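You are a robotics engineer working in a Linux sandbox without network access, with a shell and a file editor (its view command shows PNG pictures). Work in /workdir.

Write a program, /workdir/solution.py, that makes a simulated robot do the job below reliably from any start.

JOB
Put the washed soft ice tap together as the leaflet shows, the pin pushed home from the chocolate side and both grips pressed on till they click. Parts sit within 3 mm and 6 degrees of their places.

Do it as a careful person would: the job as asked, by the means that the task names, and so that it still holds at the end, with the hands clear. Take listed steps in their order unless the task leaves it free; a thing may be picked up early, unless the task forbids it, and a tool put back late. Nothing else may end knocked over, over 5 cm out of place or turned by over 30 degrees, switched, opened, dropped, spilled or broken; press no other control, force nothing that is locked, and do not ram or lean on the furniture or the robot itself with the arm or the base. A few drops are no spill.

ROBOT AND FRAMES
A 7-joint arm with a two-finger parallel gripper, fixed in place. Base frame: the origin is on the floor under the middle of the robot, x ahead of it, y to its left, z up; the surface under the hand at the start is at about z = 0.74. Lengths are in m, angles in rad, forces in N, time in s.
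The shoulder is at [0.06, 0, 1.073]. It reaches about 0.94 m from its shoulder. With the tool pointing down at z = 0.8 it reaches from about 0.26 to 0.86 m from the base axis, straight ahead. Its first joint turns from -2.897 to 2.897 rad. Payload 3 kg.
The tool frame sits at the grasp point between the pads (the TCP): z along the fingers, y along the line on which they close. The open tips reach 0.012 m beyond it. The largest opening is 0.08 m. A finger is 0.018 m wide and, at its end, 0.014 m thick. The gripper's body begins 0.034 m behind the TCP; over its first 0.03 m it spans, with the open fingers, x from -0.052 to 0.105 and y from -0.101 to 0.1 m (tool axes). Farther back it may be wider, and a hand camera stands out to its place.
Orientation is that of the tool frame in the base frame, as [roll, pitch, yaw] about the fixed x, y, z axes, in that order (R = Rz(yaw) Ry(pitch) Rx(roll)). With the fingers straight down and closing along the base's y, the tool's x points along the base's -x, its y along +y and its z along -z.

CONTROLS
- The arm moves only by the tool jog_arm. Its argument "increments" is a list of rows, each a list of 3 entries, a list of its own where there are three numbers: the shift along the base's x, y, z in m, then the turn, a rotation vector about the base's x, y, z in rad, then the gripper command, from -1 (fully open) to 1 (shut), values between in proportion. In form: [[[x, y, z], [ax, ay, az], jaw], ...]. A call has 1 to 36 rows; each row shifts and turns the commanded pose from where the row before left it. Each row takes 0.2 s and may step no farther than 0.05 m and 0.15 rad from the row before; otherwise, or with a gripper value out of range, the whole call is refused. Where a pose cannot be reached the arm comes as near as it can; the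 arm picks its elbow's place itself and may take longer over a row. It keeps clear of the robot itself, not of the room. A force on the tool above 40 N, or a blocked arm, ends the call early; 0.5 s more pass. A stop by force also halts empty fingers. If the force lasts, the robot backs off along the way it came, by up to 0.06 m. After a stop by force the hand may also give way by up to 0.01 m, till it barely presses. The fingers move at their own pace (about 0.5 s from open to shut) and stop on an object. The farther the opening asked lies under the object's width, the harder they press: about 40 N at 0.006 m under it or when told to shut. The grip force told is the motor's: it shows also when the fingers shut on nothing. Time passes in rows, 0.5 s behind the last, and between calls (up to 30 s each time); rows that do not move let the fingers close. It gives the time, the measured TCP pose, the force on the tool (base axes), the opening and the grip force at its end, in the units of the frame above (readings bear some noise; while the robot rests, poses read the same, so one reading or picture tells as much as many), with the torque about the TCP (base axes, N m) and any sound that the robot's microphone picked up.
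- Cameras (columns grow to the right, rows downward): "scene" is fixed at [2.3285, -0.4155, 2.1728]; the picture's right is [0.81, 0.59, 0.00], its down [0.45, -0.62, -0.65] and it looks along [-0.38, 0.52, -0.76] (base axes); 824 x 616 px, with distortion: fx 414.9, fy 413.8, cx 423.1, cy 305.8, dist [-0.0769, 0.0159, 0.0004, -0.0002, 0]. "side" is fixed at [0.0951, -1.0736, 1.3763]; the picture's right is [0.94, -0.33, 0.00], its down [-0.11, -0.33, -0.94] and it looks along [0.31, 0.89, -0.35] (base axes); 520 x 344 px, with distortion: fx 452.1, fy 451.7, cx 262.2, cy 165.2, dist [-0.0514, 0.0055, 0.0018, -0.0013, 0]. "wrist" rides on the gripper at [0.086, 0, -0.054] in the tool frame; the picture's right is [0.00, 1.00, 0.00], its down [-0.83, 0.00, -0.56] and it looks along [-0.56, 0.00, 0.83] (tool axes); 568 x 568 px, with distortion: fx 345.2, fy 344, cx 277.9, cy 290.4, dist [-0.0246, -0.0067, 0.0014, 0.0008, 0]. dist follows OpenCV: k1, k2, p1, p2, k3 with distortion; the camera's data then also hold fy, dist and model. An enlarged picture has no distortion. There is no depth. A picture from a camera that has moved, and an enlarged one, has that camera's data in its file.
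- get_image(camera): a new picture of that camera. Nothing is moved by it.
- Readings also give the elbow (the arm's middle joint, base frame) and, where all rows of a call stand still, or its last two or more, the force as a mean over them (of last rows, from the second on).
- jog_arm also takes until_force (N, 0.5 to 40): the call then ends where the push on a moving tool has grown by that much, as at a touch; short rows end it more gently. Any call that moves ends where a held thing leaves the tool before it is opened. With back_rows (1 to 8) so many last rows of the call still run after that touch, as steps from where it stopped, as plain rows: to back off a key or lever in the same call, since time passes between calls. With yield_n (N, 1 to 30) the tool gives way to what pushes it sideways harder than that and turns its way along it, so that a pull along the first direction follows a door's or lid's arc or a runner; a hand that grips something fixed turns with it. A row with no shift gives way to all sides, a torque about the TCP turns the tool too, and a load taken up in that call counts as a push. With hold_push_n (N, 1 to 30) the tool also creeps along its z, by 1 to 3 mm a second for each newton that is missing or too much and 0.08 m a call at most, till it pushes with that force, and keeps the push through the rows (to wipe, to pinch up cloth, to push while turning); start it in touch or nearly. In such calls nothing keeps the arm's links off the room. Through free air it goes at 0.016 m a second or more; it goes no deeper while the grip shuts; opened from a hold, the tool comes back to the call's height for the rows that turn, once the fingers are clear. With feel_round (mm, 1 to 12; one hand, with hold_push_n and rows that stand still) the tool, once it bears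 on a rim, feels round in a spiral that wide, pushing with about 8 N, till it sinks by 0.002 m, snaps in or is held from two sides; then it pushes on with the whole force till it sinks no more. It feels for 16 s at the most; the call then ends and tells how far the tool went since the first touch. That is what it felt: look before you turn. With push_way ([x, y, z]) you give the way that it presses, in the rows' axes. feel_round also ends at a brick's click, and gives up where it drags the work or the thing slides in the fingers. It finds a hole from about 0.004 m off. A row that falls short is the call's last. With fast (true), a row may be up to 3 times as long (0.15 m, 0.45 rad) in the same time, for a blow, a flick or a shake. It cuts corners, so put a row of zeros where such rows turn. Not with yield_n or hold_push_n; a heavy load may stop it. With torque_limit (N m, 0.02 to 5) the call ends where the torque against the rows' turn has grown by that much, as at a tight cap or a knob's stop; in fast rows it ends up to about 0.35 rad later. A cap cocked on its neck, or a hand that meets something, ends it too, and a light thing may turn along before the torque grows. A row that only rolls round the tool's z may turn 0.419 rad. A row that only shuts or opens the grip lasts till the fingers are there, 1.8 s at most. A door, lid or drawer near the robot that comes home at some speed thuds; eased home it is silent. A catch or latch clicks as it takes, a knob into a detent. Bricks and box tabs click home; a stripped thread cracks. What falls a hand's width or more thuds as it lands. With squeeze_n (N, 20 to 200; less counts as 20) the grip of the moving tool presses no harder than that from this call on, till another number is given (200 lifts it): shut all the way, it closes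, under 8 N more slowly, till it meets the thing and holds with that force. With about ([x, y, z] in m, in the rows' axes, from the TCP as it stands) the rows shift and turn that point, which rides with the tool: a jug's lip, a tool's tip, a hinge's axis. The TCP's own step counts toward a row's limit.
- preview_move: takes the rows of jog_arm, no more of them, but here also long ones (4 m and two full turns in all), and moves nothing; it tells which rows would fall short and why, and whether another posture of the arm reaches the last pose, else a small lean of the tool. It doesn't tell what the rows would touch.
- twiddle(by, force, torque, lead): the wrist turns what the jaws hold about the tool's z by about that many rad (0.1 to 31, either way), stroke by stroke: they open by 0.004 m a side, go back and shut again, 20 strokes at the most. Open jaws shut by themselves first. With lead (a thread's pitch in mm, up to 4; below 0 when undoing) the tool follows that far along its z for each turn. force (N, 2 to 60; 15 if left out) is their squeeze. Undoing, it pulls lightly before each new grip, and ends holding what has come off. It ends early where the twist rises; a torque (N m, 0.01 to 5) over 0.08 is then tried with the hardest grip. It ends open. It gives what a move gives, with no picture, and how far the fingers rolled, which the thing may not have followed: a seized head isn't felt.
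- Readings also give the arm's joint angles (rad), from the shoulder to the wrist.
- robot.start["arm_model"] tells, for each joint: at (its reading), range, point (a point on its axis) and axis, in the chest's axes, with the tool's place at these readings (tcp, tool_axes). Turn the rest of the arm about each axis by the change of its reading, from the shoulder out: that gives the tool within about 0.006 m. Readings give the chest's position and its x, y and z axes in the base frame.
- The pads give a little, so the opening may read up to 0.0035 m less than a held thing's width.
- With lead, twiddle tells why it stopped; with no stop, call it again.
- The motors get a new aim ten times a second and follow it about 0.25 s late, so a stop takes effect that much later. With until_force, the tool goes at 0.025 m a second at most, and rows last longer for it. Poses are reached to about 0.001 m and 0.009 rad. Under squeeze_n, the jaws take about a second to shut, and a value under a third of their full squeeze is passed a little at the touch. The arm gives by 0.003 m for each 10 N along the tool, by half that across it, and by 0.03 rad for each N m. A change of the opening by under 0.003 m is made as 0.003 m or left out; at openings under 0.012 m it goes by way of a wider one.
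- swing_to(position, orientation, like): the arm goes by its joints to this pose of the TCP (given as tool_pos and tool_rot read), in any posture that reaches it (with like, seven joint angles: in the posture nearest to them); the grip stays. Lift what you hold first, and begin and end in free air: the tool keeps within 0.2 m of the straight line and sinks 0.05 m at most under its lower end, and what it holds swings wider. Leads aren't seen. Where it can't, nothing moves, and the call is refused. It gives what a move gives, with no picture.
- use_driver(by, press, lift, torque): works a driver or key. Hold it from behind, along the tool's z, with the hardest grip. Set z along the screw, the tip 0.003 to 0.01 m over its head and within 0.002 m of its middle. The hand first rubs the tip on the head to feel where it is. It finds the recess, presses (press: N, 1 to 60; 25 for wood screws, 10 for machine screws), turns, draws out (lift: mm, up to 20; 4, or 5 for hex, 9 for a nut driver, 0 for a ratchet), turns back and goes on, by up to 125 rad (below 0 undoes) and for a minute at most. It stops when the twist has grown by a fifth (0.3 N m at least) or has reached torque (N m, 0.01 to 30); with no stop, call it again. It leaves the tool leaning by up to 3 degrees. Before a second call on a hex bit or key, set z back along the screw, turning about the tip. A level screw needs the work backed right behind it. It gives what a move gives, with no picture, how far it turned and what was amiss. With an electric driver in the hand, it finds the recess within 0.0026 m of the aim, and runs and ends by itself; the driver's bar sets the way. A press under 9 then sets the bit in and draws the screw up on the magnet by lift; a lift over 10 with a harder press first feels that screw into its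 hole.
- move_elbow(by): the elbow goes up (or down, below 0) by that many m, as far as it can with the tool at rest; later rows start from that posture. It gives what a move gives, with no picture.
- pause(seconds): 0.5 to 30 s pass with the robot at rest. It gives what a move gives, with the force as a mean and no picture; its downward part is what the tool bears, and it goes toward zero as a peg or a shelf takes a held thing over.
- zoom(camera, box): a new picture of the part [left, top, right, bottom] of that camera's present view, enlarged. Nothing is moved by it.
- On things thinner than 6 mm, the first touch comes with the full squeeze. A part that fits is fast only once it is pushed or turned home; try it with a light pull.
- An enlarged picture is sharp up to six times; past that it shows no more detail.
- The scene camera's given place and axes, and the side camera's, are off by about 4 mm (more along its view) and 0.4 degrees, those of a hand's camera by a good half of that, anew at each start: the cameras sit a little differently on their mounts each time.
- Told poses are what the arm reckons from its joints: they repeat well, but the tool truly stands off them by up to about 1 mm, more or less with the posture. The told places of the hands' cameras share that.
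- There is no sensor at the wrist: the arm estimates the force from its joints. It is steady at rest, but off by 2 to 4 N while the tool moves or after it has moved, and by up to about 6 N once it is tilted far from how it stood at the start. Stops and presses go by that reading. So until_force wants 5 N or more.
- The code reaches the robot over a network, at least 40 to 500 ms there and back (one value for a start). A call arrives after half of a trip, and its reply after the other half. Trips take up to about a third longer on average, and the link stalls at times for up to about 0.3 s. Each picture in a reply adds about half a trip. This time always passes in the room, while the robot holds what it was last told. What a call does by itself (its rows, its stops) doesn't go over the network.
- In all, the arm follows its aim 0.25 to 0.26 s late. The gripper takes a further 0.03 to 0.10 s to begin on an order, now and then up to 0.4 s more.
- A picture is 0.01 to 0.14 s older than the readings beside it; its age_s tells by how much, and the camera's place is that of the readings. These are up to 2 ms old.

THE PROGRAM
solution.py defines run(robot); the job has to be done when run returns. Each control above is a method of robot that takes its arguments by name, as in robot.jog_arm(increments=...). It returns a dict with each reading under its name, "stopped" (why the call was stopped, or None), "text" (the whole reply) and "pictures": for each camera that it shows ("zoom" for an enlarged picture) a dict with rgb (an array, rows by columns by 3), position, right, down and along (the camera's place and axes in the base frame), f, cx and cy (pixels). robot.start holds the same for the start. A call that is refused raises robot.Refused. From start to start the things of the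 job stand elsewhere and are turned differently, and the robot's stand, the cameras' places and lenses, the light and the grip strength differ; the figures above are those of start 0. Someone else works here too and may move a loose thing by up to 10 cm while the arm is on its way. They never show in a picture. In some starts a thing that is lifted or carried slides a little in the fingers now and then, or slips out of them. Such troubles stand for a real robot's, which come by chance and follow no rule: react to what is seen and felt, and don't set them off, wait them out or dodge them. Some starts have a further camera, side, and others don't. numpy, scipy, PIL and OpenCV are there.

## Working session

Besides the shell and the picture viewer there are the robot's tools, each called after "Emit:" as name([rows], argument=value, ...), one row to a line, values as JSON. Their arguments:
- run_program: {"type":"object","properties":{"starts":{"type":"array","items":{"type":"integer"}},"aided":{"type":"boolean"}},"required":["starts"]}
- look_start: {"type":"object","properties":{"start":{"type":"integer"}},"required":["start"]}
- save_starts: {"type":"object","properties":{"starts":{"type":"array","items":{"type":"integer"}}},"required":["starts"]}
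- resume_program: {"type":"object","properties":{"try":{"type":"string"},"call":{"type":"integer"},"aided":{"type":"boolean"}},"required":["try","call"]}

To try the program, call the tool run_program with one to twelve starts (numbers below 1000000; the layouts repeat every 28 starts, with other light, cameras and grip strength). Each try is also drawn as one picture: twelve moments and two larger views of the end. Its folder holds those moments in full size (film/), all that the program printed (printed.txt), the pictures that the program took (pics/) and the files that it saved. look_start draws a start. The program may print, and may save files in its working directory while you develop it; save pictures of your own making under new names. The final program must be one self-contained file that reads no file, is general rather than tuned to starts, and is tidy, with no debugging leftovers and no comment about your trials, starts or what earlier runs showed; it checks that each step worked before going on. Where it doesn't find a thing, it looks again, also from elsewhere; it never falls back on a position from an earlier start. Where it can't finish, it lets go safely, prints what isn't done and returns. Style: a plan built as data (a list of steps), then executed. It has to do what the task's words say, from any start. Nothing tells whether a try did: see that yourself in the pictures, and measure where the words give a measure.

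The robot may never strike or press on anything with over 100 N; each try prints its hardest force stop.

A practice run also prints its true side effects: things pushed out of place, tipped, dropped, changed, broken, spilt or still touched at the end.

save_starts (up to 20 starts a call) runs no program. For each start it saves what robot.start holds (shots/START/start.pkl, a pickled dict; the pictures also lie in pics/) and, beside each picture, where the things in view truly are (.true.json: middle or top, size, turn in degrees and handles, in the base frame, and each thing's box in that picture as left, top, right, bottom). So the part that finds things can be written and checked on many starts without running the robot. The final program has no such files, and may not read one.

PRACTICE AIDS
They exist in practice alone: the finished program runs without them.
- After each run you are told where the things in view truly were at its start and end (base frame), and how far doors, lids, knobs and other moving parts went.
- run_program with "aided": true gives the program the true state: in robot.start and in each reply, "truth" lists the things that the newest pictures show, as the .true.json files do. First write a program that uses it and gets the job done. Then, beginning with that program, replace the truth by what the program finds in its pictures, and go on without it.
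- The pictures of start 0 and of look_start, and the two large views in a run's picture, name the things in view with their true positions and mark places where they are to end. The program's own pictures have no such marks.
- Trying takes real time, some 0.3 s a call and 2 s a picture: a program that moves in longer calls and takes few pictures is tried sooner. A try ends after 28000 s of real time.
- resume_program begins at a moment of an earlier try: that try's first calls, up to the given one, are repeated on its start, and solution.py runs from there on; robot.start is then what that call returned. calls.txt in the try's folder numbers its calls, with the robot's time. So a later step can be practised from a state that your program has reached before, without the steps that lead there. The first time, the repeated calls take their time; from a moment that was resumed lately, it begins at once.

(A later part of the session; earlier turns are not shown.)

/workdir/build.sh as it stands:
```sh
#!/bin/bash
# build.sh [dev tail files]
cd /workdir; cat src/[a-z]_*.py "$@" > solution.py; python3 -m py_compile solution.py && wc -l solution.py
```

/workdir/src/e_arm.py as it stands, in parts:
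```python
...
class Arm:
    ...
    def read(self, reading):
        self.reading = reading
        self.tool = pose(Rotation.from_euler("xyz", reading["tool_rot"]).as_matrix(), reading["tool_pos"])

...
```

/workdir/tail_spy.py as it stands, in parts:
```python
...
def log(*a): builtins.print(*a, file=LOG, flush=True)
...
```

View /workdir/v/c.png

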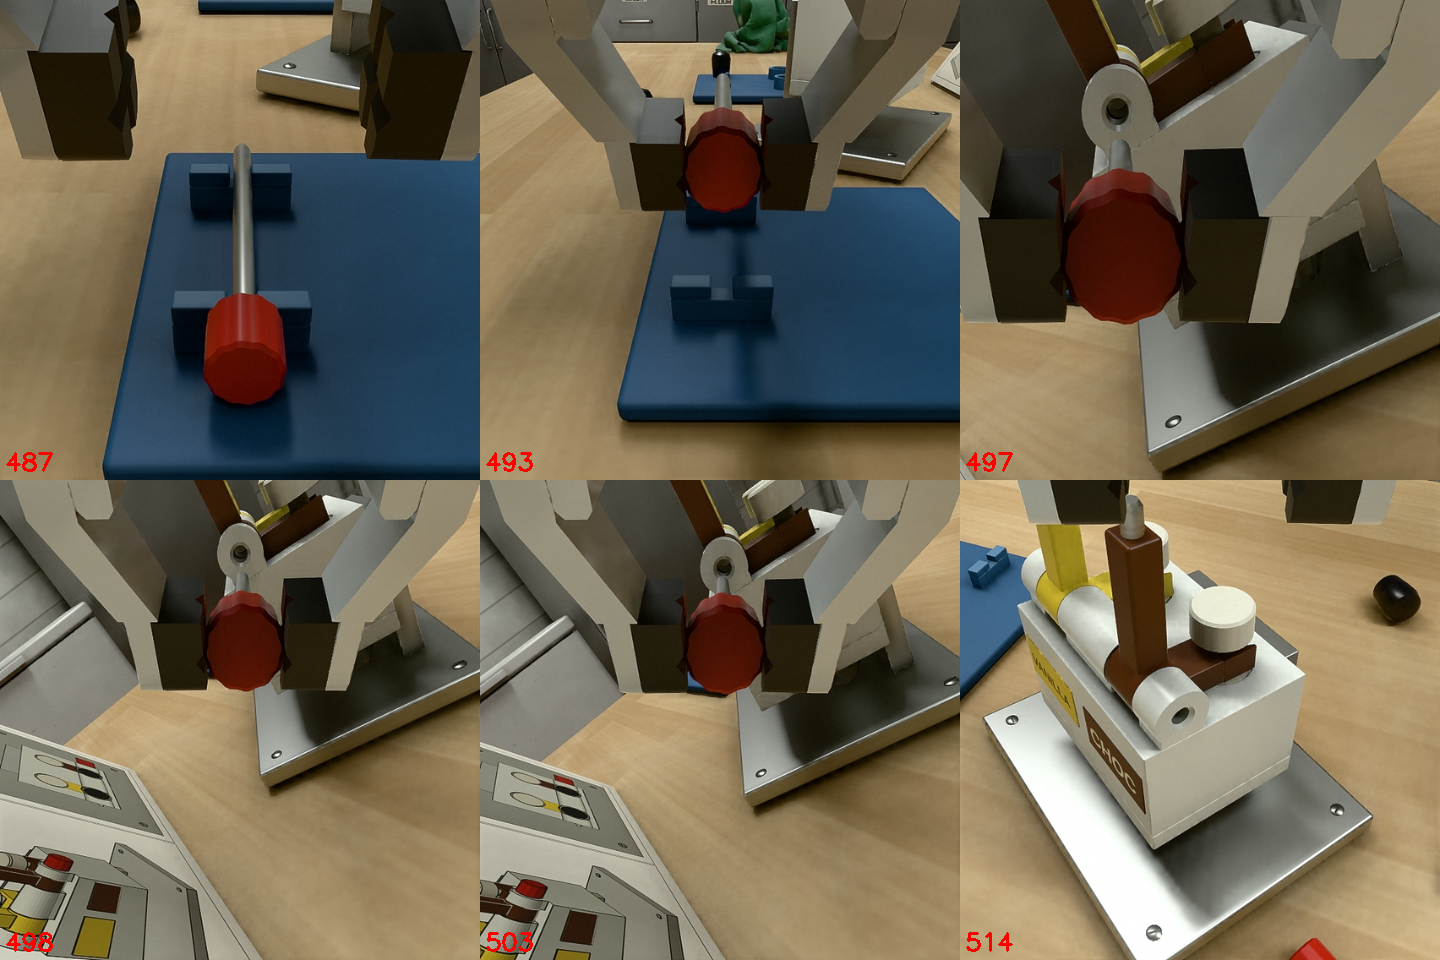

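```bash
cd /workdir && cat t67.py | head -30; sed -n '/^def find_route/,$p' src/f_room.py; sed -n '/    def swing/,/    def jaws/p' src/e_arm.py; grep -h -B3 -A3 "left the tool" runs/042_start142/log.txt | cut -c1-170
```

```text
import glob,re,numpy as np,sys
np.set_printoptions(precision=1,suppress=True,linewidth=200)
F=lambda l: np.array(re.search(r'F\[([^\]]*)\]',l).group(1).split(),float)
n=0
for f in sorted(sum([glob.glob(f'runs/{p}_*/log.txt') for p in sys.argv[1:]],[])):
    L=open(f).read().split('\n'); last=pick=''; k=0
    for i,l in enumerate(L):
        if l.startswith('PICK') or l.startswith('PUSH'): pick=l
        if l.startswith('GRASP'): last=l; n+=1; k+=1
        if re.match(r'   \d',l):
            if 'left the tool' in l: print('slip',f[5:-8],l.split()[0],l.split()[2],k,pick[5:32],last[6:-6])
            elif 'swing' in l and np.linalg.norm(F(l))>7: print('FORCE',f[5:-8],l[:90])
print(n,'grasps')
def find_route(kinematics, obstacles, joints, goal, goal_joints, opening, load=None):
    """Poses and postures to swing through, clear of everything and no higher than need be, or None."""
    def gaps(postures):
        tools, points, axes = kinematics.forward(postures)
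        return tools, np.minimum(obstacles.hand_gaps(tools, opening, load), obstacles.link_gaps(points, axes))

    def passable(first, last):
        count = int(np.abs(last - first) @ (0.8, 0.8, 0.6, 0.6, 0.3, 0.35, 0.15) / (12 * MM)) + 3
        share = np.linspace(0, 1, count)
        tools, room = gaps(first + share[:, None] * (last - first))
        places = tools[:, :3, 3]
        travelled = np.linalg.norm(np.diff(apply_each(tools, hand_corners(opening)), axis=0), axis=2).max(1)
        travelled = np.r_[0, np.cumsum(travelled)]
        ends = np.minimum(room, 0.7 * room)[[0, -1]] - MM
        needed = np.minimum(ends[0] + 0.07 * travelled, ends[1] + 0.07 * (travelled[-1] - travelled))
        stray = np.linalg.norm(places - places[0] - share[:, None] * (places[-1] - places[0]), axis=1).max()
        sag = min(places[0, 2], places[-1, 2]) - places[:, 2].min()
        return np.all(room >= np.minimum(needed, 18 * MM)) and stray < 0.15 and sag < 0.035

    def raised(tool, posture):
        inward = unit((kinematics.shoulder - tool[:3, 3]) * (1, 1, 0))
        return [(shift(up * Z + back * inward) @ tool, posture)
                for up, back in ((0.04, 0), (0.09, 0), (0.08, 0.06), (0.16, 0.04), (0.16, 0.16), (0.26, 0.2))]

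    start = kinematics.forward(joints)[0][0]
    if passable(joints, goal_joints):
        return [(goal, goal_joints)]
    stops = raised(start, joints) + raised(goal, goal_joints)
    for share, up, reach in itertools.product((0.5, 0.25, 0.75), (0.17, 0.26, 0.38), (0.56, 0.45)):
        posture = joints + share * (goal_joints - joints)
        tool = kinematics.forward(posture)[0][0]
        place = kinematics.shoulder * (1, 1, 0) + reach * heading(posture[0]) + (obstacles.table + up) * Z
        stops.append((pose(tool[:3, :3], place), posture))
    postures, reached = kinematics.solve(*zip(*stops), settle=0.3)
    usable = reached & (kinematics.margin(postures) > 0.05) & (gaps(postures)[1] > 10 * MM)
    nodes = [(start, joints), *((stop[0], posture) for stop, posture, ok in zip(stops, postures, usable) if ok),
             (goal, goal_joints)]
    queue, visited = [(0.0, [0])], set()
    while queue:
        queue.sort()
        cost, path = queue.pop(0)
        here = path[-1]
        if here in visited or (here and not passable(nodes[path[-2]][1], nodes[here][1])):
            continue
        if here == len(nodes) - 1:
            return [nodes[k] for k in path[1:]]
        visited.add(here)
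        queue += [(cost + 0.05 + np.linalg.norm(node[0][:3, 3] - nodes[here][0][:3, 3]), [*path, k])
                  for k, node in enumerate(nodes) if k not in visited]
    return None
    def swing(self, target, joints):
        """Go to a pose by the joints; where the arm finds no way of its own, lead it along that path by rows."""
        try:
            self.read(self.ask(self.robot.swing_to, position=target[:3, 3].tolist(), like=joints.tolist(),
                               orientation=Rotation.from_matrix(target[:3, :3]).as_euler("xyz").tolist()))
        except Trouble:
            count = int(np.abs(joints - self.joints).sum() / 0.08) + 2
            tools = [self.aim, *self.kinematics.forward(np.linspace(self.joints, joints, count)[1:-1])[0], target]
            steps = [cut_up(difference(after, before), 40 * MM) for before, after in zip(tools, tools[1:])]
            self.rows(np.vstack(steps), until_force=15)
        self.aim = self.tool if self.stopped else target
        if self.stopped:
            raise Trouble(f"a move ended early: {self.stopped}")

    def picture(self, around=None):
        """The hand camera's picture; if points are given, enlarged to a square that holds them."""
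        if around is None:
            picture = self.ask(self.robot.get_image, camera="wrist")["pictures"]["wrist"]
        else:
            self.lens.pose = self.tool @ self.mount
            pixels, size = self.lens.project(around), self.lens.size.min()
            side = int(np.clip(np.ptp(pixels, axis=0).max(), size / 6, size))
            corner = ((pixels.min(0) + pixels.max(0) - side) / 2).clip(0, self.lens.size - side).astype(int)
            box = [*corner.tolist(), *(corner + side).tolist()]
            picture = self.ask(self.robot.zoom, camera="wrist", box=box)["pictures"]["zoom"]
        self.match_camera(frame(picture["along"], picture["down"], picture["position"]))
        return picture
  fit check_hold q0.78 at[488.7 560.7 804.4] tilt78 d[ 0.7 -0.1  0.9][-1.3 -2.6 -0.1] true[ 1.3 -0.7 -0.4]
  fit check_hold q0.81 at[488.6 560.7 804.6] tilt77 d[ 0.7 -0.1  1.1][-1.3 -2.5 -0.2] true[ 1.4 -0.7 -0.6]
PUT slide the vanilla lever onto its valve cpu107
   215 481s swing 0  p[468.6 537.7 857.9] F[3.  2.  4.6] w0.0 g20 the held thing left the tool; the commanded pose is now the measured one 
TROUBLE in put: a move ended early: the held thing left the tool; the commanded pose is now the measured one
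RECOVER cpu108
   216 483s swing 0  p[ 408.2  457.9 1122.1] F[1.5 0.9 0. ] w0.0 g20  
SURVEY cpu108
```

```bash
cd /workdir && cat > t77.py <<'E'
import glob,re,numpy as np
np.set_printoptions(precision=0,suppress=True,linewidth=200)
P=lambda l: np.array(re.search(r' p\[([^\]]*)\]',l).group(1).split(),float)
rows=[]
for f in sorted(glob.glob('runs/0*/log.txt')):
    if int(f[5:8]) not in (23,24,25,26,34,36,39,40,41,42,43): continue
    L=open(f).read().split('\n'); kind=None; prev=None; last=None
    for i,l in enumerate(L):
        if l.startswith(('PICK','PUSH')): kind='pin' if 'pin' in l else 'grip' if 'a grip' in l else 'lever' if 'slide the' in l else 'valve'
        if re.match(r' +\d+ \d+s',l) and ' p[' in l:
            prev,last=last,l
        if ('left the tool' in l and re.match(r' +\d',l)) or (l.startswith('TROUBLE in pick') or l.startswith('TROUBLE in put')) and 'slipped' in l:
            # where it was picked next
            nxt=None
            for j in range(i,len(L)):
                if L[j].startswith('  fit grasp'): nxt=np.array(re.search(r'at\[(.*?)\]',L[j]).group(1).split(),float); break
            a,b=P(prev),P(last)
            rows.append((kind,last.split()[2],b[2]-740,np.linalg.norm((b-a)[:2]),None if nxt is None else np.linalg.norm((nxt-b)[:2]),f[5:-8]))
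for k in ('valve','lever','pin','grip'):
    print(k,[(r[1][0],int(r[2]),int(r[3]),None if r[4] is None else int(r[4])) for r in rows if r[0]==k])
E
python3 t77.py
```

```text
valve [('j', 39, 0, 37), ('s', 139, 247, 28), ('s', 158, 55, 28), ('j', 108, 0, 0), ('s', 168, 9, 51), ('s', 186, 100, 99), ('s', 105, 61, 146), ('s', 201, 131, 228), ('s', 114, 108, 55), ('j', 59, 0, 70), ('s', 177, 18, 63), ('j', 38, 0, 40), ('s', 83, 47, 26), ('j', 53, 1, 43), ('j', 53, 1, 43), ('s', 110, 12, 4), ('s', 46, 378, 5), ('j', 50, 0, 50), ('j', 50, 0, 50), ('j', 36, 0, 33), ('j', 36, 0, 33), ('s', 78, 107, 22)]
lever [('j', 107, 0, 51), ('s', 218, 155, 66), ('j', 177, 195, 29), ('s', 205, 0, 70), ('j', 105, 0, 30), ('s', 162, 147, 70), ('j', 97, 0, 68), ('j', 62, 0, 19), ('s', 160, 142, 39), ('s', 218, 151, 22), ('j', 103, 0, 57), ('s', 97, 177, 36), ('s', 161, 151, 98), ('s', 48, 173, 15), ('j', 109, 0, 44), ('j', 109, 0, 44), ('s', 139, 69, 74), ('s', 117, 45, 71), ('j', 116, 0, 3), ('j', 116, 0, 3), ('s', 127, 36, 16), ('j', 117, 0, 15), ('j', 117, 0, 15)]
pin [('s', 249, 244, 69), ('j', 72, 0, 61), ('j', 70, 0, 58), ('j', 59, 0, 58), ('s', 103, 161, 36), ('j', 70, 0, 55), ('j', 70, 0, 55), ('s', 158, 49, 68), ('s', 115, 168, 46), ('s', 147, 127, 66), ('s', 146, 114, 66), ('j', 55, 0, 54), ('j', 55, 0, 54), ('s', 94, 141, 45)]
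grip [('s', 374, 85, 188), ('j', 56, 0, 7), ('j', 60, 0, 25), ('j', 60, 0, 25), ('s', 211, 194, None), ('j', 78, 34, None), ('j', 61, 0, 26), ('j', 61, 0, 26), ('j', 71, 0, 2), ('j', 71, 0, 2), ('j', 201, 29, 44), ('s', 107, 63, 58)]
```

```bash
cd /workdir && ./build.sh; awk 'length>120' solution.py; cp solution.py /tmp/solution_v045.py; rm -rf /tmp/src_bak12; cp -r src /tmp/src_bak12; sed -n '/    def is_home/,/    def push/p' solution.py; df -h /workdir | tail -1
```

```text
2435 solution.py
    def is_home(self, step):
        """See where the part is in its seat; tell whether that is home."""
        scene, part, shape = self.scene, self.scene.seated[step], step.kind.shape
        cloud = apply(part.at, shape.cloud)
        middle = np.median(cloud[BLOCK.shape.distance(apply(inverse(scene.the(BLOCK).at), cloud)) > 0], 0)
        views = []
        for _ in range(3):
            views.append(scene.look(middle, 80 * MM, 0.2, views, subject=[part]))
            scene.check_block(views[-1])
            home, way = self.seat(step)
            home = part.kind.nearest(home, part.at)
            short = np.clip((home[:3, 3] - part.at[:3, 3]) @ way, 0, None)
            starts = [resting(part.kind, home, way, back)
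                      for back in (short, *np.arange(0, step.depth + 5 * MM, 5 * MM))]
            stiffness = spring(np.abs(step.way) * 4 + 0.7, step.leans, scene.the(BLOCK).at[:3, :3])
            coarse, about = ((5, 3), home[:3, 3]) if part.kind is PIN else ((3,), None)
            others = scene.others(part)
            at, quality = best_fit(views, shape, starts, (*coarse, 2, 1.2, 0.7, 0.4), stiffness, about, others, 0.75)
            if quality - max(0.4 - colour_share(views, shape, at, others), 0) > 0.55:
                part.at = at
                error = difference(part.kind.nearest(at, home), home)
                if np.linalg.norm(error[:3]) < 2.2 * MM and np.linalg.norm(error[3:]) < np.radians(4):
                    return True
                if len(views) > 1:
                    return False
        scene.forget(part)
        raise Trouble(f"the {part.kind.name} isn't in its seat")

    def push(self, step):
/dev/vda        252G   14G   69G  17% /
```

Emit:
run_program(starts=[252,253,254,255,256,257,258,259,260,261,262,263])

```text
start 252: the program ran to its end; ended at 668 s after 283 calls; force stops 0; side effects: none; picture: runs/045_start252/film.png
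truly, at the start (base frame, m): soft ice tap block middle [0.642, 0.143, 0.8], turned -161.0 degrees; draw valve middle [0.664, 0.4, 0.789], turned -123.0 degrees; vanilla lever middle [0.667, -0.011, 0.789], turned -145.0 degrees; draw valve middle [0.656, 0.357, 0.789], turned 0.0 degrees; chocolate lever middle [0.639, -0.101, 0.789], turned 63.0 degrees; pivot pin middle [0.551, -0.081, 0.762], turned -90.0 degrees; lever grip middle [0.47, 0.372, 0.754], turned 79.0 degrees; lever grip middle [0.601, 0.272, 0.752], turned 166.0 degrees; valve board middle [0.595, 0.365, 0.751], turned -90.0 degrees
truly, at the end (base frame, m): soft ice tap block middle [0.642, 0.143, 0.8], turned -161.0 degrees; draw valve middle [0.62, 0.123, 0.827], turned -47.0 degrees; vanilla lever middle [0.667, 0.157, 0.877], turned -161.0 degrees; draw valve middle [0.673, 0.141, 0.827], turned 56.0 degrees; chocolate lever middle [0.613, 0.14, 0.877], turned -162.0 degrees; pivot pin middle [0.627, 0.161, 0.848], turned -161.0 degrees; lever grip middle [0.608, 0.155, 0.92], turned -153.0 degrees; lever grip middle [0.661, 0.173, 0.92], turned -112.0 degrees; soft ice tap leaflet middle [0.896, 0.181, 0.873], turned -91.0 degrees; valve board middle [0.595, 0.365, 0.751], turned -90.0 degrees; lever board middle [0.595, -0.075, 0.752], turned -90.0 degrees
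press a grip onto the chocolate lever: the grip is no longer where it was

start 253: the program ran to its end; ended at 654 s after 310 calls; force stops 0; side effects: none; picture: runs/045_start253/film.png
truly, at the start (base frame, m): soft ice tap block middle [0.365, 0.644, 0.8], turned 54.0 degrees; draw valve middle [0.071, 0.759, 0.752], turned -136.0 degrees; vanilla lever middle [0.505, 0.454, 0.789], turned -55.0 degrees; draw valve middle [0.309, 0.764, 0.752], turned -45.0 degrees; chocolate lever middle [0.574, 0.434, 0.789], turned -139.0 degrees; pivot pin middle [0.473, 0.377, 0.762], turned -55.0 degrees; lever grip middle [0.145, 0.694, 0.764], turned -110.0 degrees; lever grip middle [0.197, 0.643, 0.764], turned -98.0 degrees; valve board middle [0.198, 0.714, 0.751], turned -45.0 degrees; lever board middle [0.506, 0.407, 0.752], turned -55.0 degrees
truly, at the end (base frame, m): soft ice tap block middle [0.354, 0.607, 0.8], turned 31.0 degrees; draw valve middle [0.324, 0.603, 0.827], turned 143.0 degrees; vanilla lever middle [0.333, 0.587, 0.877], turned 31.0 degrees; draw valve middle [0.372, 0.633, 0.827], turned -20.0 degrees; chocolate lever middle [0.381, 0.617, 0.877], turned 31.0 degrees; pivot pin middle [0.372, 0.592, 0.848], turned 32.0 degrees; lever grip middle [0.342, 0.573, 0.92], turned -148.0 degrees; lever grip middle [0.39, 0.603, 0.92], turned -122.0 degrees; valve board middle [0.198, 0.714, 0.751], turned -45.0 degrees; soft ice tap leaflet middle [0.582, 0.778, 0.873], turned -40.0 degrees; lever board middle [0.506, 0.407, 0.752], turned -55.0 degrees

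start 254: the program ran to its end; ended at 625 s after 284 calls; force stops 0; side effects: none; picture: runs/045_start254/film.png
truly, at the start (base frame, m): soft ice tap block middle [0.438, 0.626, 0.8], turned 27.0 degrees; draw valve middle [0.148, 0.822, 0.752], turned 39.0 degrees; vanilla lever middle [0.483, 0.561, 0.759], turned 133.0 degrees; draw valve middle [0.246, 0.734, 0.789], turned 38.0 degrees; chocolate lever middle [0.627, 0.455, 0.789], turned 67.0 degrees; pivot pin middle [0.517, 0.403, 0.762], turned -45.0 degrees; lever grip middle [0.114, 0.739, 0.752], turned -43.0 degrees; lever grip middle [0.178, 0.694, 0.764], turned 127.0 degrees; lever board middle [0.544, 0.438, 0.752], turned -45.0 degrees
truly, at the end (base frame, m): soft ice tap block middle [0.438, 0.626, 0.8], turned 27.0 degrees; draw valve middle [0.458, 0.649, 0.827], turned 28.0 degrees; vanilla lever middle [0.415, 0.607, 0.877], turned 27.0 degrees; draw valve middle [0.408, 0.624, 0.827], turned 125.0 degrees; chocolate lever middle [0.466, 0.634, 0.877], turned 27.0 degrees; pivot pin middle [0.455, 0.61, 0.849], turned 27.0 degrees; lever grip middle [0.473, 0.619, 0.92], turned -74.0 degrees; lever grip middle [0.423, 0.593, 0.92], turned -146.0 degrees; lever board middle [0.546, 0.439, 0.752], turned -45.0 degrees; soft ice tap leaflet middle [0.565, 0.873, 0.873], turned -49.0 degrees; valve board middle [0.239, 0.735, 0.751], turned -58.0 degrees

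start 255: the program ran to its end; ended at 647 s after 279 calls; force stops 0; side effects: none; picture: runs/045_start255/film.png
truly, at the start (base frame, m): soft ice tap block middle [0.573, 0.156, 0.8], turned 62.0 degrees; draw valve middle [0.515, 0.485, 0.752], turned 0.0 degrees; vanilla lever middle [0.556, -0.034, 0.789], turned 53.0 degrees; draw valve middle [0.6, 0.292, 0.789], turned -15.0 degrees; chocolate lever middle [0.562, -0.098, 0.789], turned -97.0 degrees; pivot pin middle [0.495, -0.065, 0.762], turned -97.0 degrees; lever grip middle [0.391, 0.424, 0.752], turned 89.0 degrees; lever grip middle [0.508, 0.381, 0.764], turned -91.0 degrees; valve board middle [0.545, 0.365, 0.751], turned -90.0 degrees
truly, at the end (base frame, m): soft ice tap block middle [0.573, 0.156, 0.8], turned 62.0 degrees; draw valve middle [0.575, 0.187, 0.827], turned -150.0 degrees; vanilla lever middle [0.564, 0.129, 0.877], turned 62.0 degrees; draw valve middle [0.549, 0.137, 0.827], turned -75.0 degrees; chocolate lever middle [0.59, 0.178, 0.877], turned 63.0 degrees; pivot pin middle [0.595, 0.153, 0.849], turned 62.0 degrees; lever grip middle [0.605, 0.171, 0.92], turned -135.0 degrees; lever grip middle [0.578, 0.122, 0.92], turned -11.0 degrees; soft ice tap leaflet middle [0.857, 0.188, 0.873], turned -88.0 degrees; lever board middle [0.54, -0.065, 0.752], turned -97.0 degrees; valve board middle [0.545, 0.365, 0.751], turned -90.0 degrees
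slide the chocolate lever onto its valve: a move ended early: the held thing left the tool; the commanded pose is now the measured one

start 256: the program ran to its end; ended at 517 s after 254 calls; force stops 0; side effects: none; picture: runs/045_start256/film.png
truly, at the start (base frame, m): soft ice tap block middle [0.64, 0.169, 0.8], turned -76.0 degrees; draw valve middle [0.65, 0.445, 0.789], turned -144.0 degrees; vanilla lever middle [0.657, 0.058, 0.748], turned -130.0 degrees; draw valve middle [0.548, 0.39, 0.789], turned 36.0 degrees; chocolate lever middle [0.608, -0.093, 0.789], turned 172.0 degrees; pivot pin middle [0.535, -0.082, 0.762], turned -94.0 degrees; lever grip middle [0.57, 0.332, 0.764], turned 156.0 degrees; lever grip middle [0.746, 0.32, 0.752], turned -107.0 degrees; lever board middle [0.579, -0.08, 0.752], turned -94.0 degrees
truly, at the end (base frame, m): soft ice tap block middle [0.64, 0.169, 0.8], turned -76.0 degrees; draw valve middle [0.658, 0.145, 0.827], turned 178.0 degrees; vanilla lever middle [0.627, 0.195, 0.877], turned -77.0 degrees; draw valve middle [0.646, 0.199, 0.827], turned 0.0 degrees; chocolate lever middle [0.64, 0.14, 0.877], turned -76.0 degrees; pivot pin middle [0.62, 0.156, 0.849], turned -76.0 degrees; lever grip middle [0.611, 0.191, 0.92], turned -171.0 degrees; lever grip middle [0.624, 0.137, 0.92], turned -94.0 degrees; soft ice tap leaflet middle [0.901, 0.202, 0.873], turned -100.0 degrees; valve board middle [0.591, 0.389, 0.751], turned -86.0 degrees; lever board middle [0.58, -0.08, 0.752], turned -94.0 degrees

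start 257: the program ran to its end; ended at 1042 s after 504 calls; force stops 0; side effects: none; picture: runs/045_start257/film.png
truly, at the start (base frame, m): soft ice tap block middle [0.437, 0.616, 0.8], turned -151.0 degrees; draw valve middle [0.295, 0.561, 0.752], turned 45.0 degrees; vanilla lever middle [0.57, 0.43, 0.789], turned -3.0 degrees; draw valve middle [0.173, 0.722, 0.789], turned 27.0 degrees; chocolate lever middle [0.515, 0.398, 0.789], turned -172.0 degrees; pivot pin middle [0.51, 0.329, 0.762], turned -49.0 degrees; lever grip middle [0.178, 0.656, 0.764], turned -157.0 degrees; lever grip middle [0.235, 0.677, 0.764], turned -116.0 degrees; valve board middle [0.233, 0.679, 0.751], turned -45.0 degrees
truly, at the end (base frame, m): soft ice tap block middle [0.437, 0.616, 0.8], turned -151.0 degrees; draw valve middle [0.419, 0.592, 0.827], turned -39.0 degrees; vanilla lever middle [0.459, 0.634, 0.877], turned -151.0 degrees; draw valve middle [0.468, 0.619, 0.827], turned -2.0 degrees; chocolate lever middle [0.41, 0.607, 0.877], turned -152.0 degrees; pivot pin middle [0.42, 0.631, 0.848], turned -151.0 degrees; lever grip middle [0.402, 0.621, 0.92], turned -179.0 degrees; lever grip middle [0.451, 0.648, 0.92], turned -88.0 degrees; soft ice tap leaflet middle [0.586, 0.78, 0.873], turned -43.0 degrees; valve board middle [0.233, 0.679, 0.751], turned -45.0 degrees; lever board middle [0.54, 0.363, 0.752], turned -49.0 degrees
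drop a valve into the vanilla bore: the valve has slipped out of the fingers
drop a valve into the chocolate bore: a move ended early: the held thing left the tool; the commanded pose is now the measured one
drop a valve into the chocolate bore: a move ended early: the held thing left the tool; the commanded pose is now the measured one
slide the vanilla lever onto its valve: the vanilla lever has slipped out of the fingers

start 258: the program ran to its end; ended at 478 s after 235 calls; force stops 0; side effects: none; picture: runs/045_start258/film.png
truly, at the start (base frame, m): soft ice tap block middle [0.392, 0.616, 0.8], turned -107.0 degrees; draw valve middle [0.316, 0.834, 0.752], turned 127.0 degrees; vanilla lever middle [0.52, 0.492, 0.789], turned 43.0 degrees; draw valve middle [0.196, 0.618, 0.752], turned 138.0 degrees; chocolate lever middle [0.595, 0.444, 0.789], turned -144.0 degrees; pivot pin middle [0.514, 0.4, 0.762], turned -40.0 degrees; lever grip middle [0.139, 0.786, 0.752], turned 36.0 degrees; lever grip middle [0.235, 0.736, 0.764], turned -121.0 degrees; lever board middle [0.539, 0.437, 0.752], turned -40.0 degrees
truly, at the end (base frame, m): soft ice tap block middle [0.392, 0.616, 0.8], turned -108.0 degrees; draw valve middle [0.394, 0.586, 0.827], turned 143.0 degrees; vanilla lever middle [0.395, 0.645, 0.877], turned -108.0 degrees; draw valve middle [0.411, 0.639, 0.827], turned -24.0 degrees; chocolate lever middle [0.377, 0.591, 0.877], turned -108.0 degrees; pivot pin middle [0.368, 0.615, 0.848], turned -108.0 degrees; lever grip middle [0.362, 0.596, 0.92], turned -45.0 degrees; lever grip middle [0.38, 0.65, 0.92], turned -90.0 degrees; soft ice tap leaflet middle [0.603, 0.839, 0.873], turned -40.0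 degrees; valve board middle [0.233, 0.75, 0.751], turned -45.0 degrees; lever board middle [0.539, 0.437, 0.752], turned -40.0 degrees

start 259: the program ran to its end; ended at 573 s after 237 calls; force stops 0; side effects: none; picture: runs/045_start259/film.png
truly, at the start (base frame, m): soft ice tap block middle [0.452, 0.639, 0.8], turned -149.0 degrees; draw valve middle [0.233, 0.57, 0.752], turned 128.0 degrees; vanilla lever middle [0.62, 0.423, 0.789], turned 114.0 degrees; draw valve middle [0.352, 0.72, 0.789], turned 11.0 degrees; chocolate lever middle [0.505, 0.477, 0.779], turned -54.0 degrees; pivot pin middle [0.552, 0.368, 0.762], turned -45.0 degrees; lever grip middle [0.278, 0.836, 0.752], turned 169.0 degrees; lever grip middle [0.222, 0.749, 0.764], turned -16.0 degrees
truly, at the end (base frame, m): soft ice tap block middle [0.452, 0.639, 0.8], turned -149.0 degrees; draw valve middle [0.434, 0.614, 0.827], turned -74.0 degrees; vanilla lever middle [0.473, 0.658, 0.877], turned -150.0 degrees; draw valve middle [0.482, 0.643, 0.827], turned 43.0 degrees; chocolate lever middle [0.425, 0.63, 0.877], turned -150.0 degrees; pivot pin middle [0.434, 0.654, 0.848], turned -150.0 degrees; lever grip middle [0.417, 0.644, 0.92], turned 119.0 degrees; lever grip middle [0.465, 0.672, 0.92], turned 3.0 degrees; soft ice tap leaflet middle [0.598, 0.826, 0.873], turned -42.0 degrees; valve board middle [0.274, 0.714, 0.751], turned -47.0 degrees; lever board middle [0.58, 0.403, 0.752], turned -45.0 degrees

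start 260: the program ran to its end; ended at 535 s after 257 calls; force stops 0; side effects: none; picture: runs/045_start260/film.png
truly, at the start (base frame, m): soft ice tap block middle [0.632, 0.164, 0.8], turned 119.0 degrees; draw valve middle [0.565, 0.384, 0.789], turned 37.0 degrees; vanilla lever middle [0.671, 0.065, 0.748], turned -95.0 degrees; draw valve middle [0.477, 0.406, 0.752], turned -92.0 degrees; chocolate lever middle [0.596, -0.077, 0.789], turned 17.0 degrees; pivot pin middle [0.55, -0.085, 0.762], turned -94.0 degrees; lever grip middle [0.588, 0.333, 0.764], turned -113.0 degrees; lever board middle [0.595, -0.082, 0.752], turned -94.0 degrees
truly, at the end (base frame, m): soft ice tap block middle [0.632, 0.164, 0.8], turned 119.0 degrees; draw valve middle [0.635, 0.133, 0.827], turned 15.0 degrees; vanilla lever middle [0.65, 0.142, 0.877], turned 118.0 degrees; draw valve middle [0.608, 0.183, 0.827], turned 94.0 degrees; chocolate lever middle [0.624, 0.191, 0.877], turned 119.0 degrees; pivot pin middle [0.647, 0.181, 0.848], turned 118.0 degrees; lever grip middle [0.638, 0.199, 0.92], turned -128.0 degrees; lever grip middle [0.664, 0.15, 0.92], turned 75.0 degrees; soft ice tap leaflet middle [0.895, 0.144, 0.873], turned -84.0 degrees; valve board middle [0.595, 0.365, 0.751], turned -90.0 degrees; lever board middle [0.595, -0.082, 0.752], turned -94.0 degrees

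start 261: the program ran to its end; ended at 696 s after 287 calls; force stops 0; side effects: none; picture: runs/045_start261/film.png
truly, at the start (base frame, m): soft ice tap block middle [0.661, 0.138, 0.8], turned 179.0 degrees; draw valve middle [0.618, 0.494, 0.752], turned 1.0 degrees; vanilla lever middle [0.65, -0.091, 0.789], turned -96.0 degrees; draw valve middle [0.722, 0.441, 0.752], turned -92.0 degrees; chocolate lever middle [0.613, -0.123, 0.789], turned -96.0 degrees; pivot pin middle [0.546, -0.092, 0.762], turned -96.0 degrees; lever grip middle [0.663, 0.222, 0.752], turned 146.0 degrees; lever grip middle [0.597, 0.346, 0.764], turned -134.0 degrees; lever board middle [0.59, -0.091, 0.752], turned -96.0 degrees
truly, at the end (base frame, m): soft ice tap block middle [0.661, 0.138, 0.8], turned 179.0 degrees; draw valve middle [0.689, 0.127, 0.827], turned 41.0 degrees; vanilla lever middle [0.688, 0.144, 0.877], turned 180.0 degrees; draw valve middle [0.633, 0.127, 0.827], turned -3.0 degrees; chocolate lever middle [0.632, 0.145, 0.877], turned 179.0 degrees; pivot pin middle [0.653, 0.16, 0.848], turned 180.0 degrees; lever grip middle [0.633, 0.161, 0.92], turned 131.0 degrees; lever grip middle [0.688, 0.16, 0.92], turned -143.0 degrees; soft ice tap leaflet middle [0.923, 0.195, 0.873], turned -95.0 degrees; lever board middle [0.59, -0.091, 0.752], turned -96.0 degrees; valve board middle [0.597, 0.368, 0.751], turned -89.0 degrees
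press a grip onto the chocolate lever: the fingers missed the grip

start 262: the program ran to its end; ended at 428 s after 214 calls; force stops 0; side effects: none; picture: runs/045_start262/film.png
truly, at the start (base frame, m): soft ice tap block middle [0.697, 0.093, 0.8], turned 116.0 degrees; draw valve middle [0.591, 0.329, 0.789], turned 18.0 degrees; vanilla lever middle [0.636, -0.069, 0.789], turned 68.0 degrees; draw valve middle [0.628, 0.257, 0.789], turned -103.0 degrees; chocolate lever middle [0.608, -0.125, 0.789], turned -116.0 degrees; pivot pin middle [0.536, -0.122, 0.762], turned -95.0 degrees; lever grip middle [0.658, 0.307, 0.764], turned -146.0 degrees; lever grip middle [0.514, 0.284, 0.764], turned 56.0 degrees; lever board middle [0.581, -0.121, 0.752], turned -95.0 degrees; valve board middle [0.583, 0.321, 0.751], turned -82.0 degrees
truly, at the end (base frame, m): soft ice tap block middle [0.697, 0.093, 0.8], turned 116.0 degrees; draw valve middle [0.699, 0.062, 0.827], turned -6.0 degrees; vanilla lever middle [0.715, 0.07, 0.877], turned 117.0 degrees; draw valve middle [0.674, 0.112, 0.827], turned 173.0 degrees; chocolate lever middle [0.69, 0.121, 0.877], turned 117.0 degrees; pivot pin middle [0.713, 0.109, 0.848], turned 116.0 degrees; lever grip middle [0.704, 0.128, 0.92], turned -58.0 degrees; lever grip middle [0.729, 0.078, 0.92], turned -108.0 degrees; soft ice tap leaflet middle [0.938, 0.086, 0.873], turned -89.0 degrees; lever board middle [0.581, -0.121, 0.752], turned -95.0 degrees; valve board middle [0.583, 0.321, 0.751], turned -82.0 degrees

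start 263: the program ran to its end; ended at 516 s after 238 calls; force stops 0; side effects: none; picture: runs/045_start263/film.png
truly, at the start (base frame, m): soft ice tap block middle [0.387, 0.611, 0.8], turned 127.0 degrees; draw valve middle [0.218, 0.744, 0.789], turned -145.0 degrees; vanilla lever middle [0.498, 0.442, 0.789], turned -135.0 degrees; draw valve middle [0.039, 0.682, 0.752], turned 137.0 degrees; chocolate lever middle [0.507, 0.485, 0.789], turned 40.0 degrees; pivot pin middle [0.462, 0.37, 0.762], turned -45.0 degrees; lever grip middle [0.122, 0.742, 0.764], turned -94.0 degrees; lever grip middle [0.308, 0.732, 0.752], turned 149.0 degrees; valve board middle [0.198, 0.714, 0.751], turned -45.0 degrees; lever board middle [0.49, 0.406, 0.752], turned -45.0 degrees
truly, at the end (base frame, m): soft ice tap block middle [0.387, 0.611, 0.8], turned 127.0 degrees; draw valve middle [0.394, 0.581, 0.827], turned -158.0 degrees; vanilla lever middle [0.408, 0.592, 0.877], turned 127.0 degrees; draw valve middle [0.361, 0.627, 0.827], turned -7.0 degrees; chocolate lever middle [0.375, 0.637, 0.877], turned 126.0 degrees; pivot pin middle [0.4, 0.631, 0.848], turned 126.0 degrees; lever grip middle [0.42, 0.602, 0.92], turned 2.0 degrees; lever grip middle [0.388, 0.647, 0.92], turned -159.0 degrees; soft ice tap leaflet middle [0.569, 0.795, 0.873], turned -44.0 degrees; lever board middle [0.49, 0.406, 0.752], turned -45.0 degrees; valve board middle [0.198, 0.714, 0.751], turned -45.0 degrees
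```

```bash
cd /workdir && cmp solution.py /tmp/solution_v045.py && echo same && wc -l solution.py && python -c "import ast;ast.parse(open('solution.py').read())" && grep -n "open(\|pickle\|imwrite\|truth" solution.py | head
```

```text
same
2435 solution.py
```

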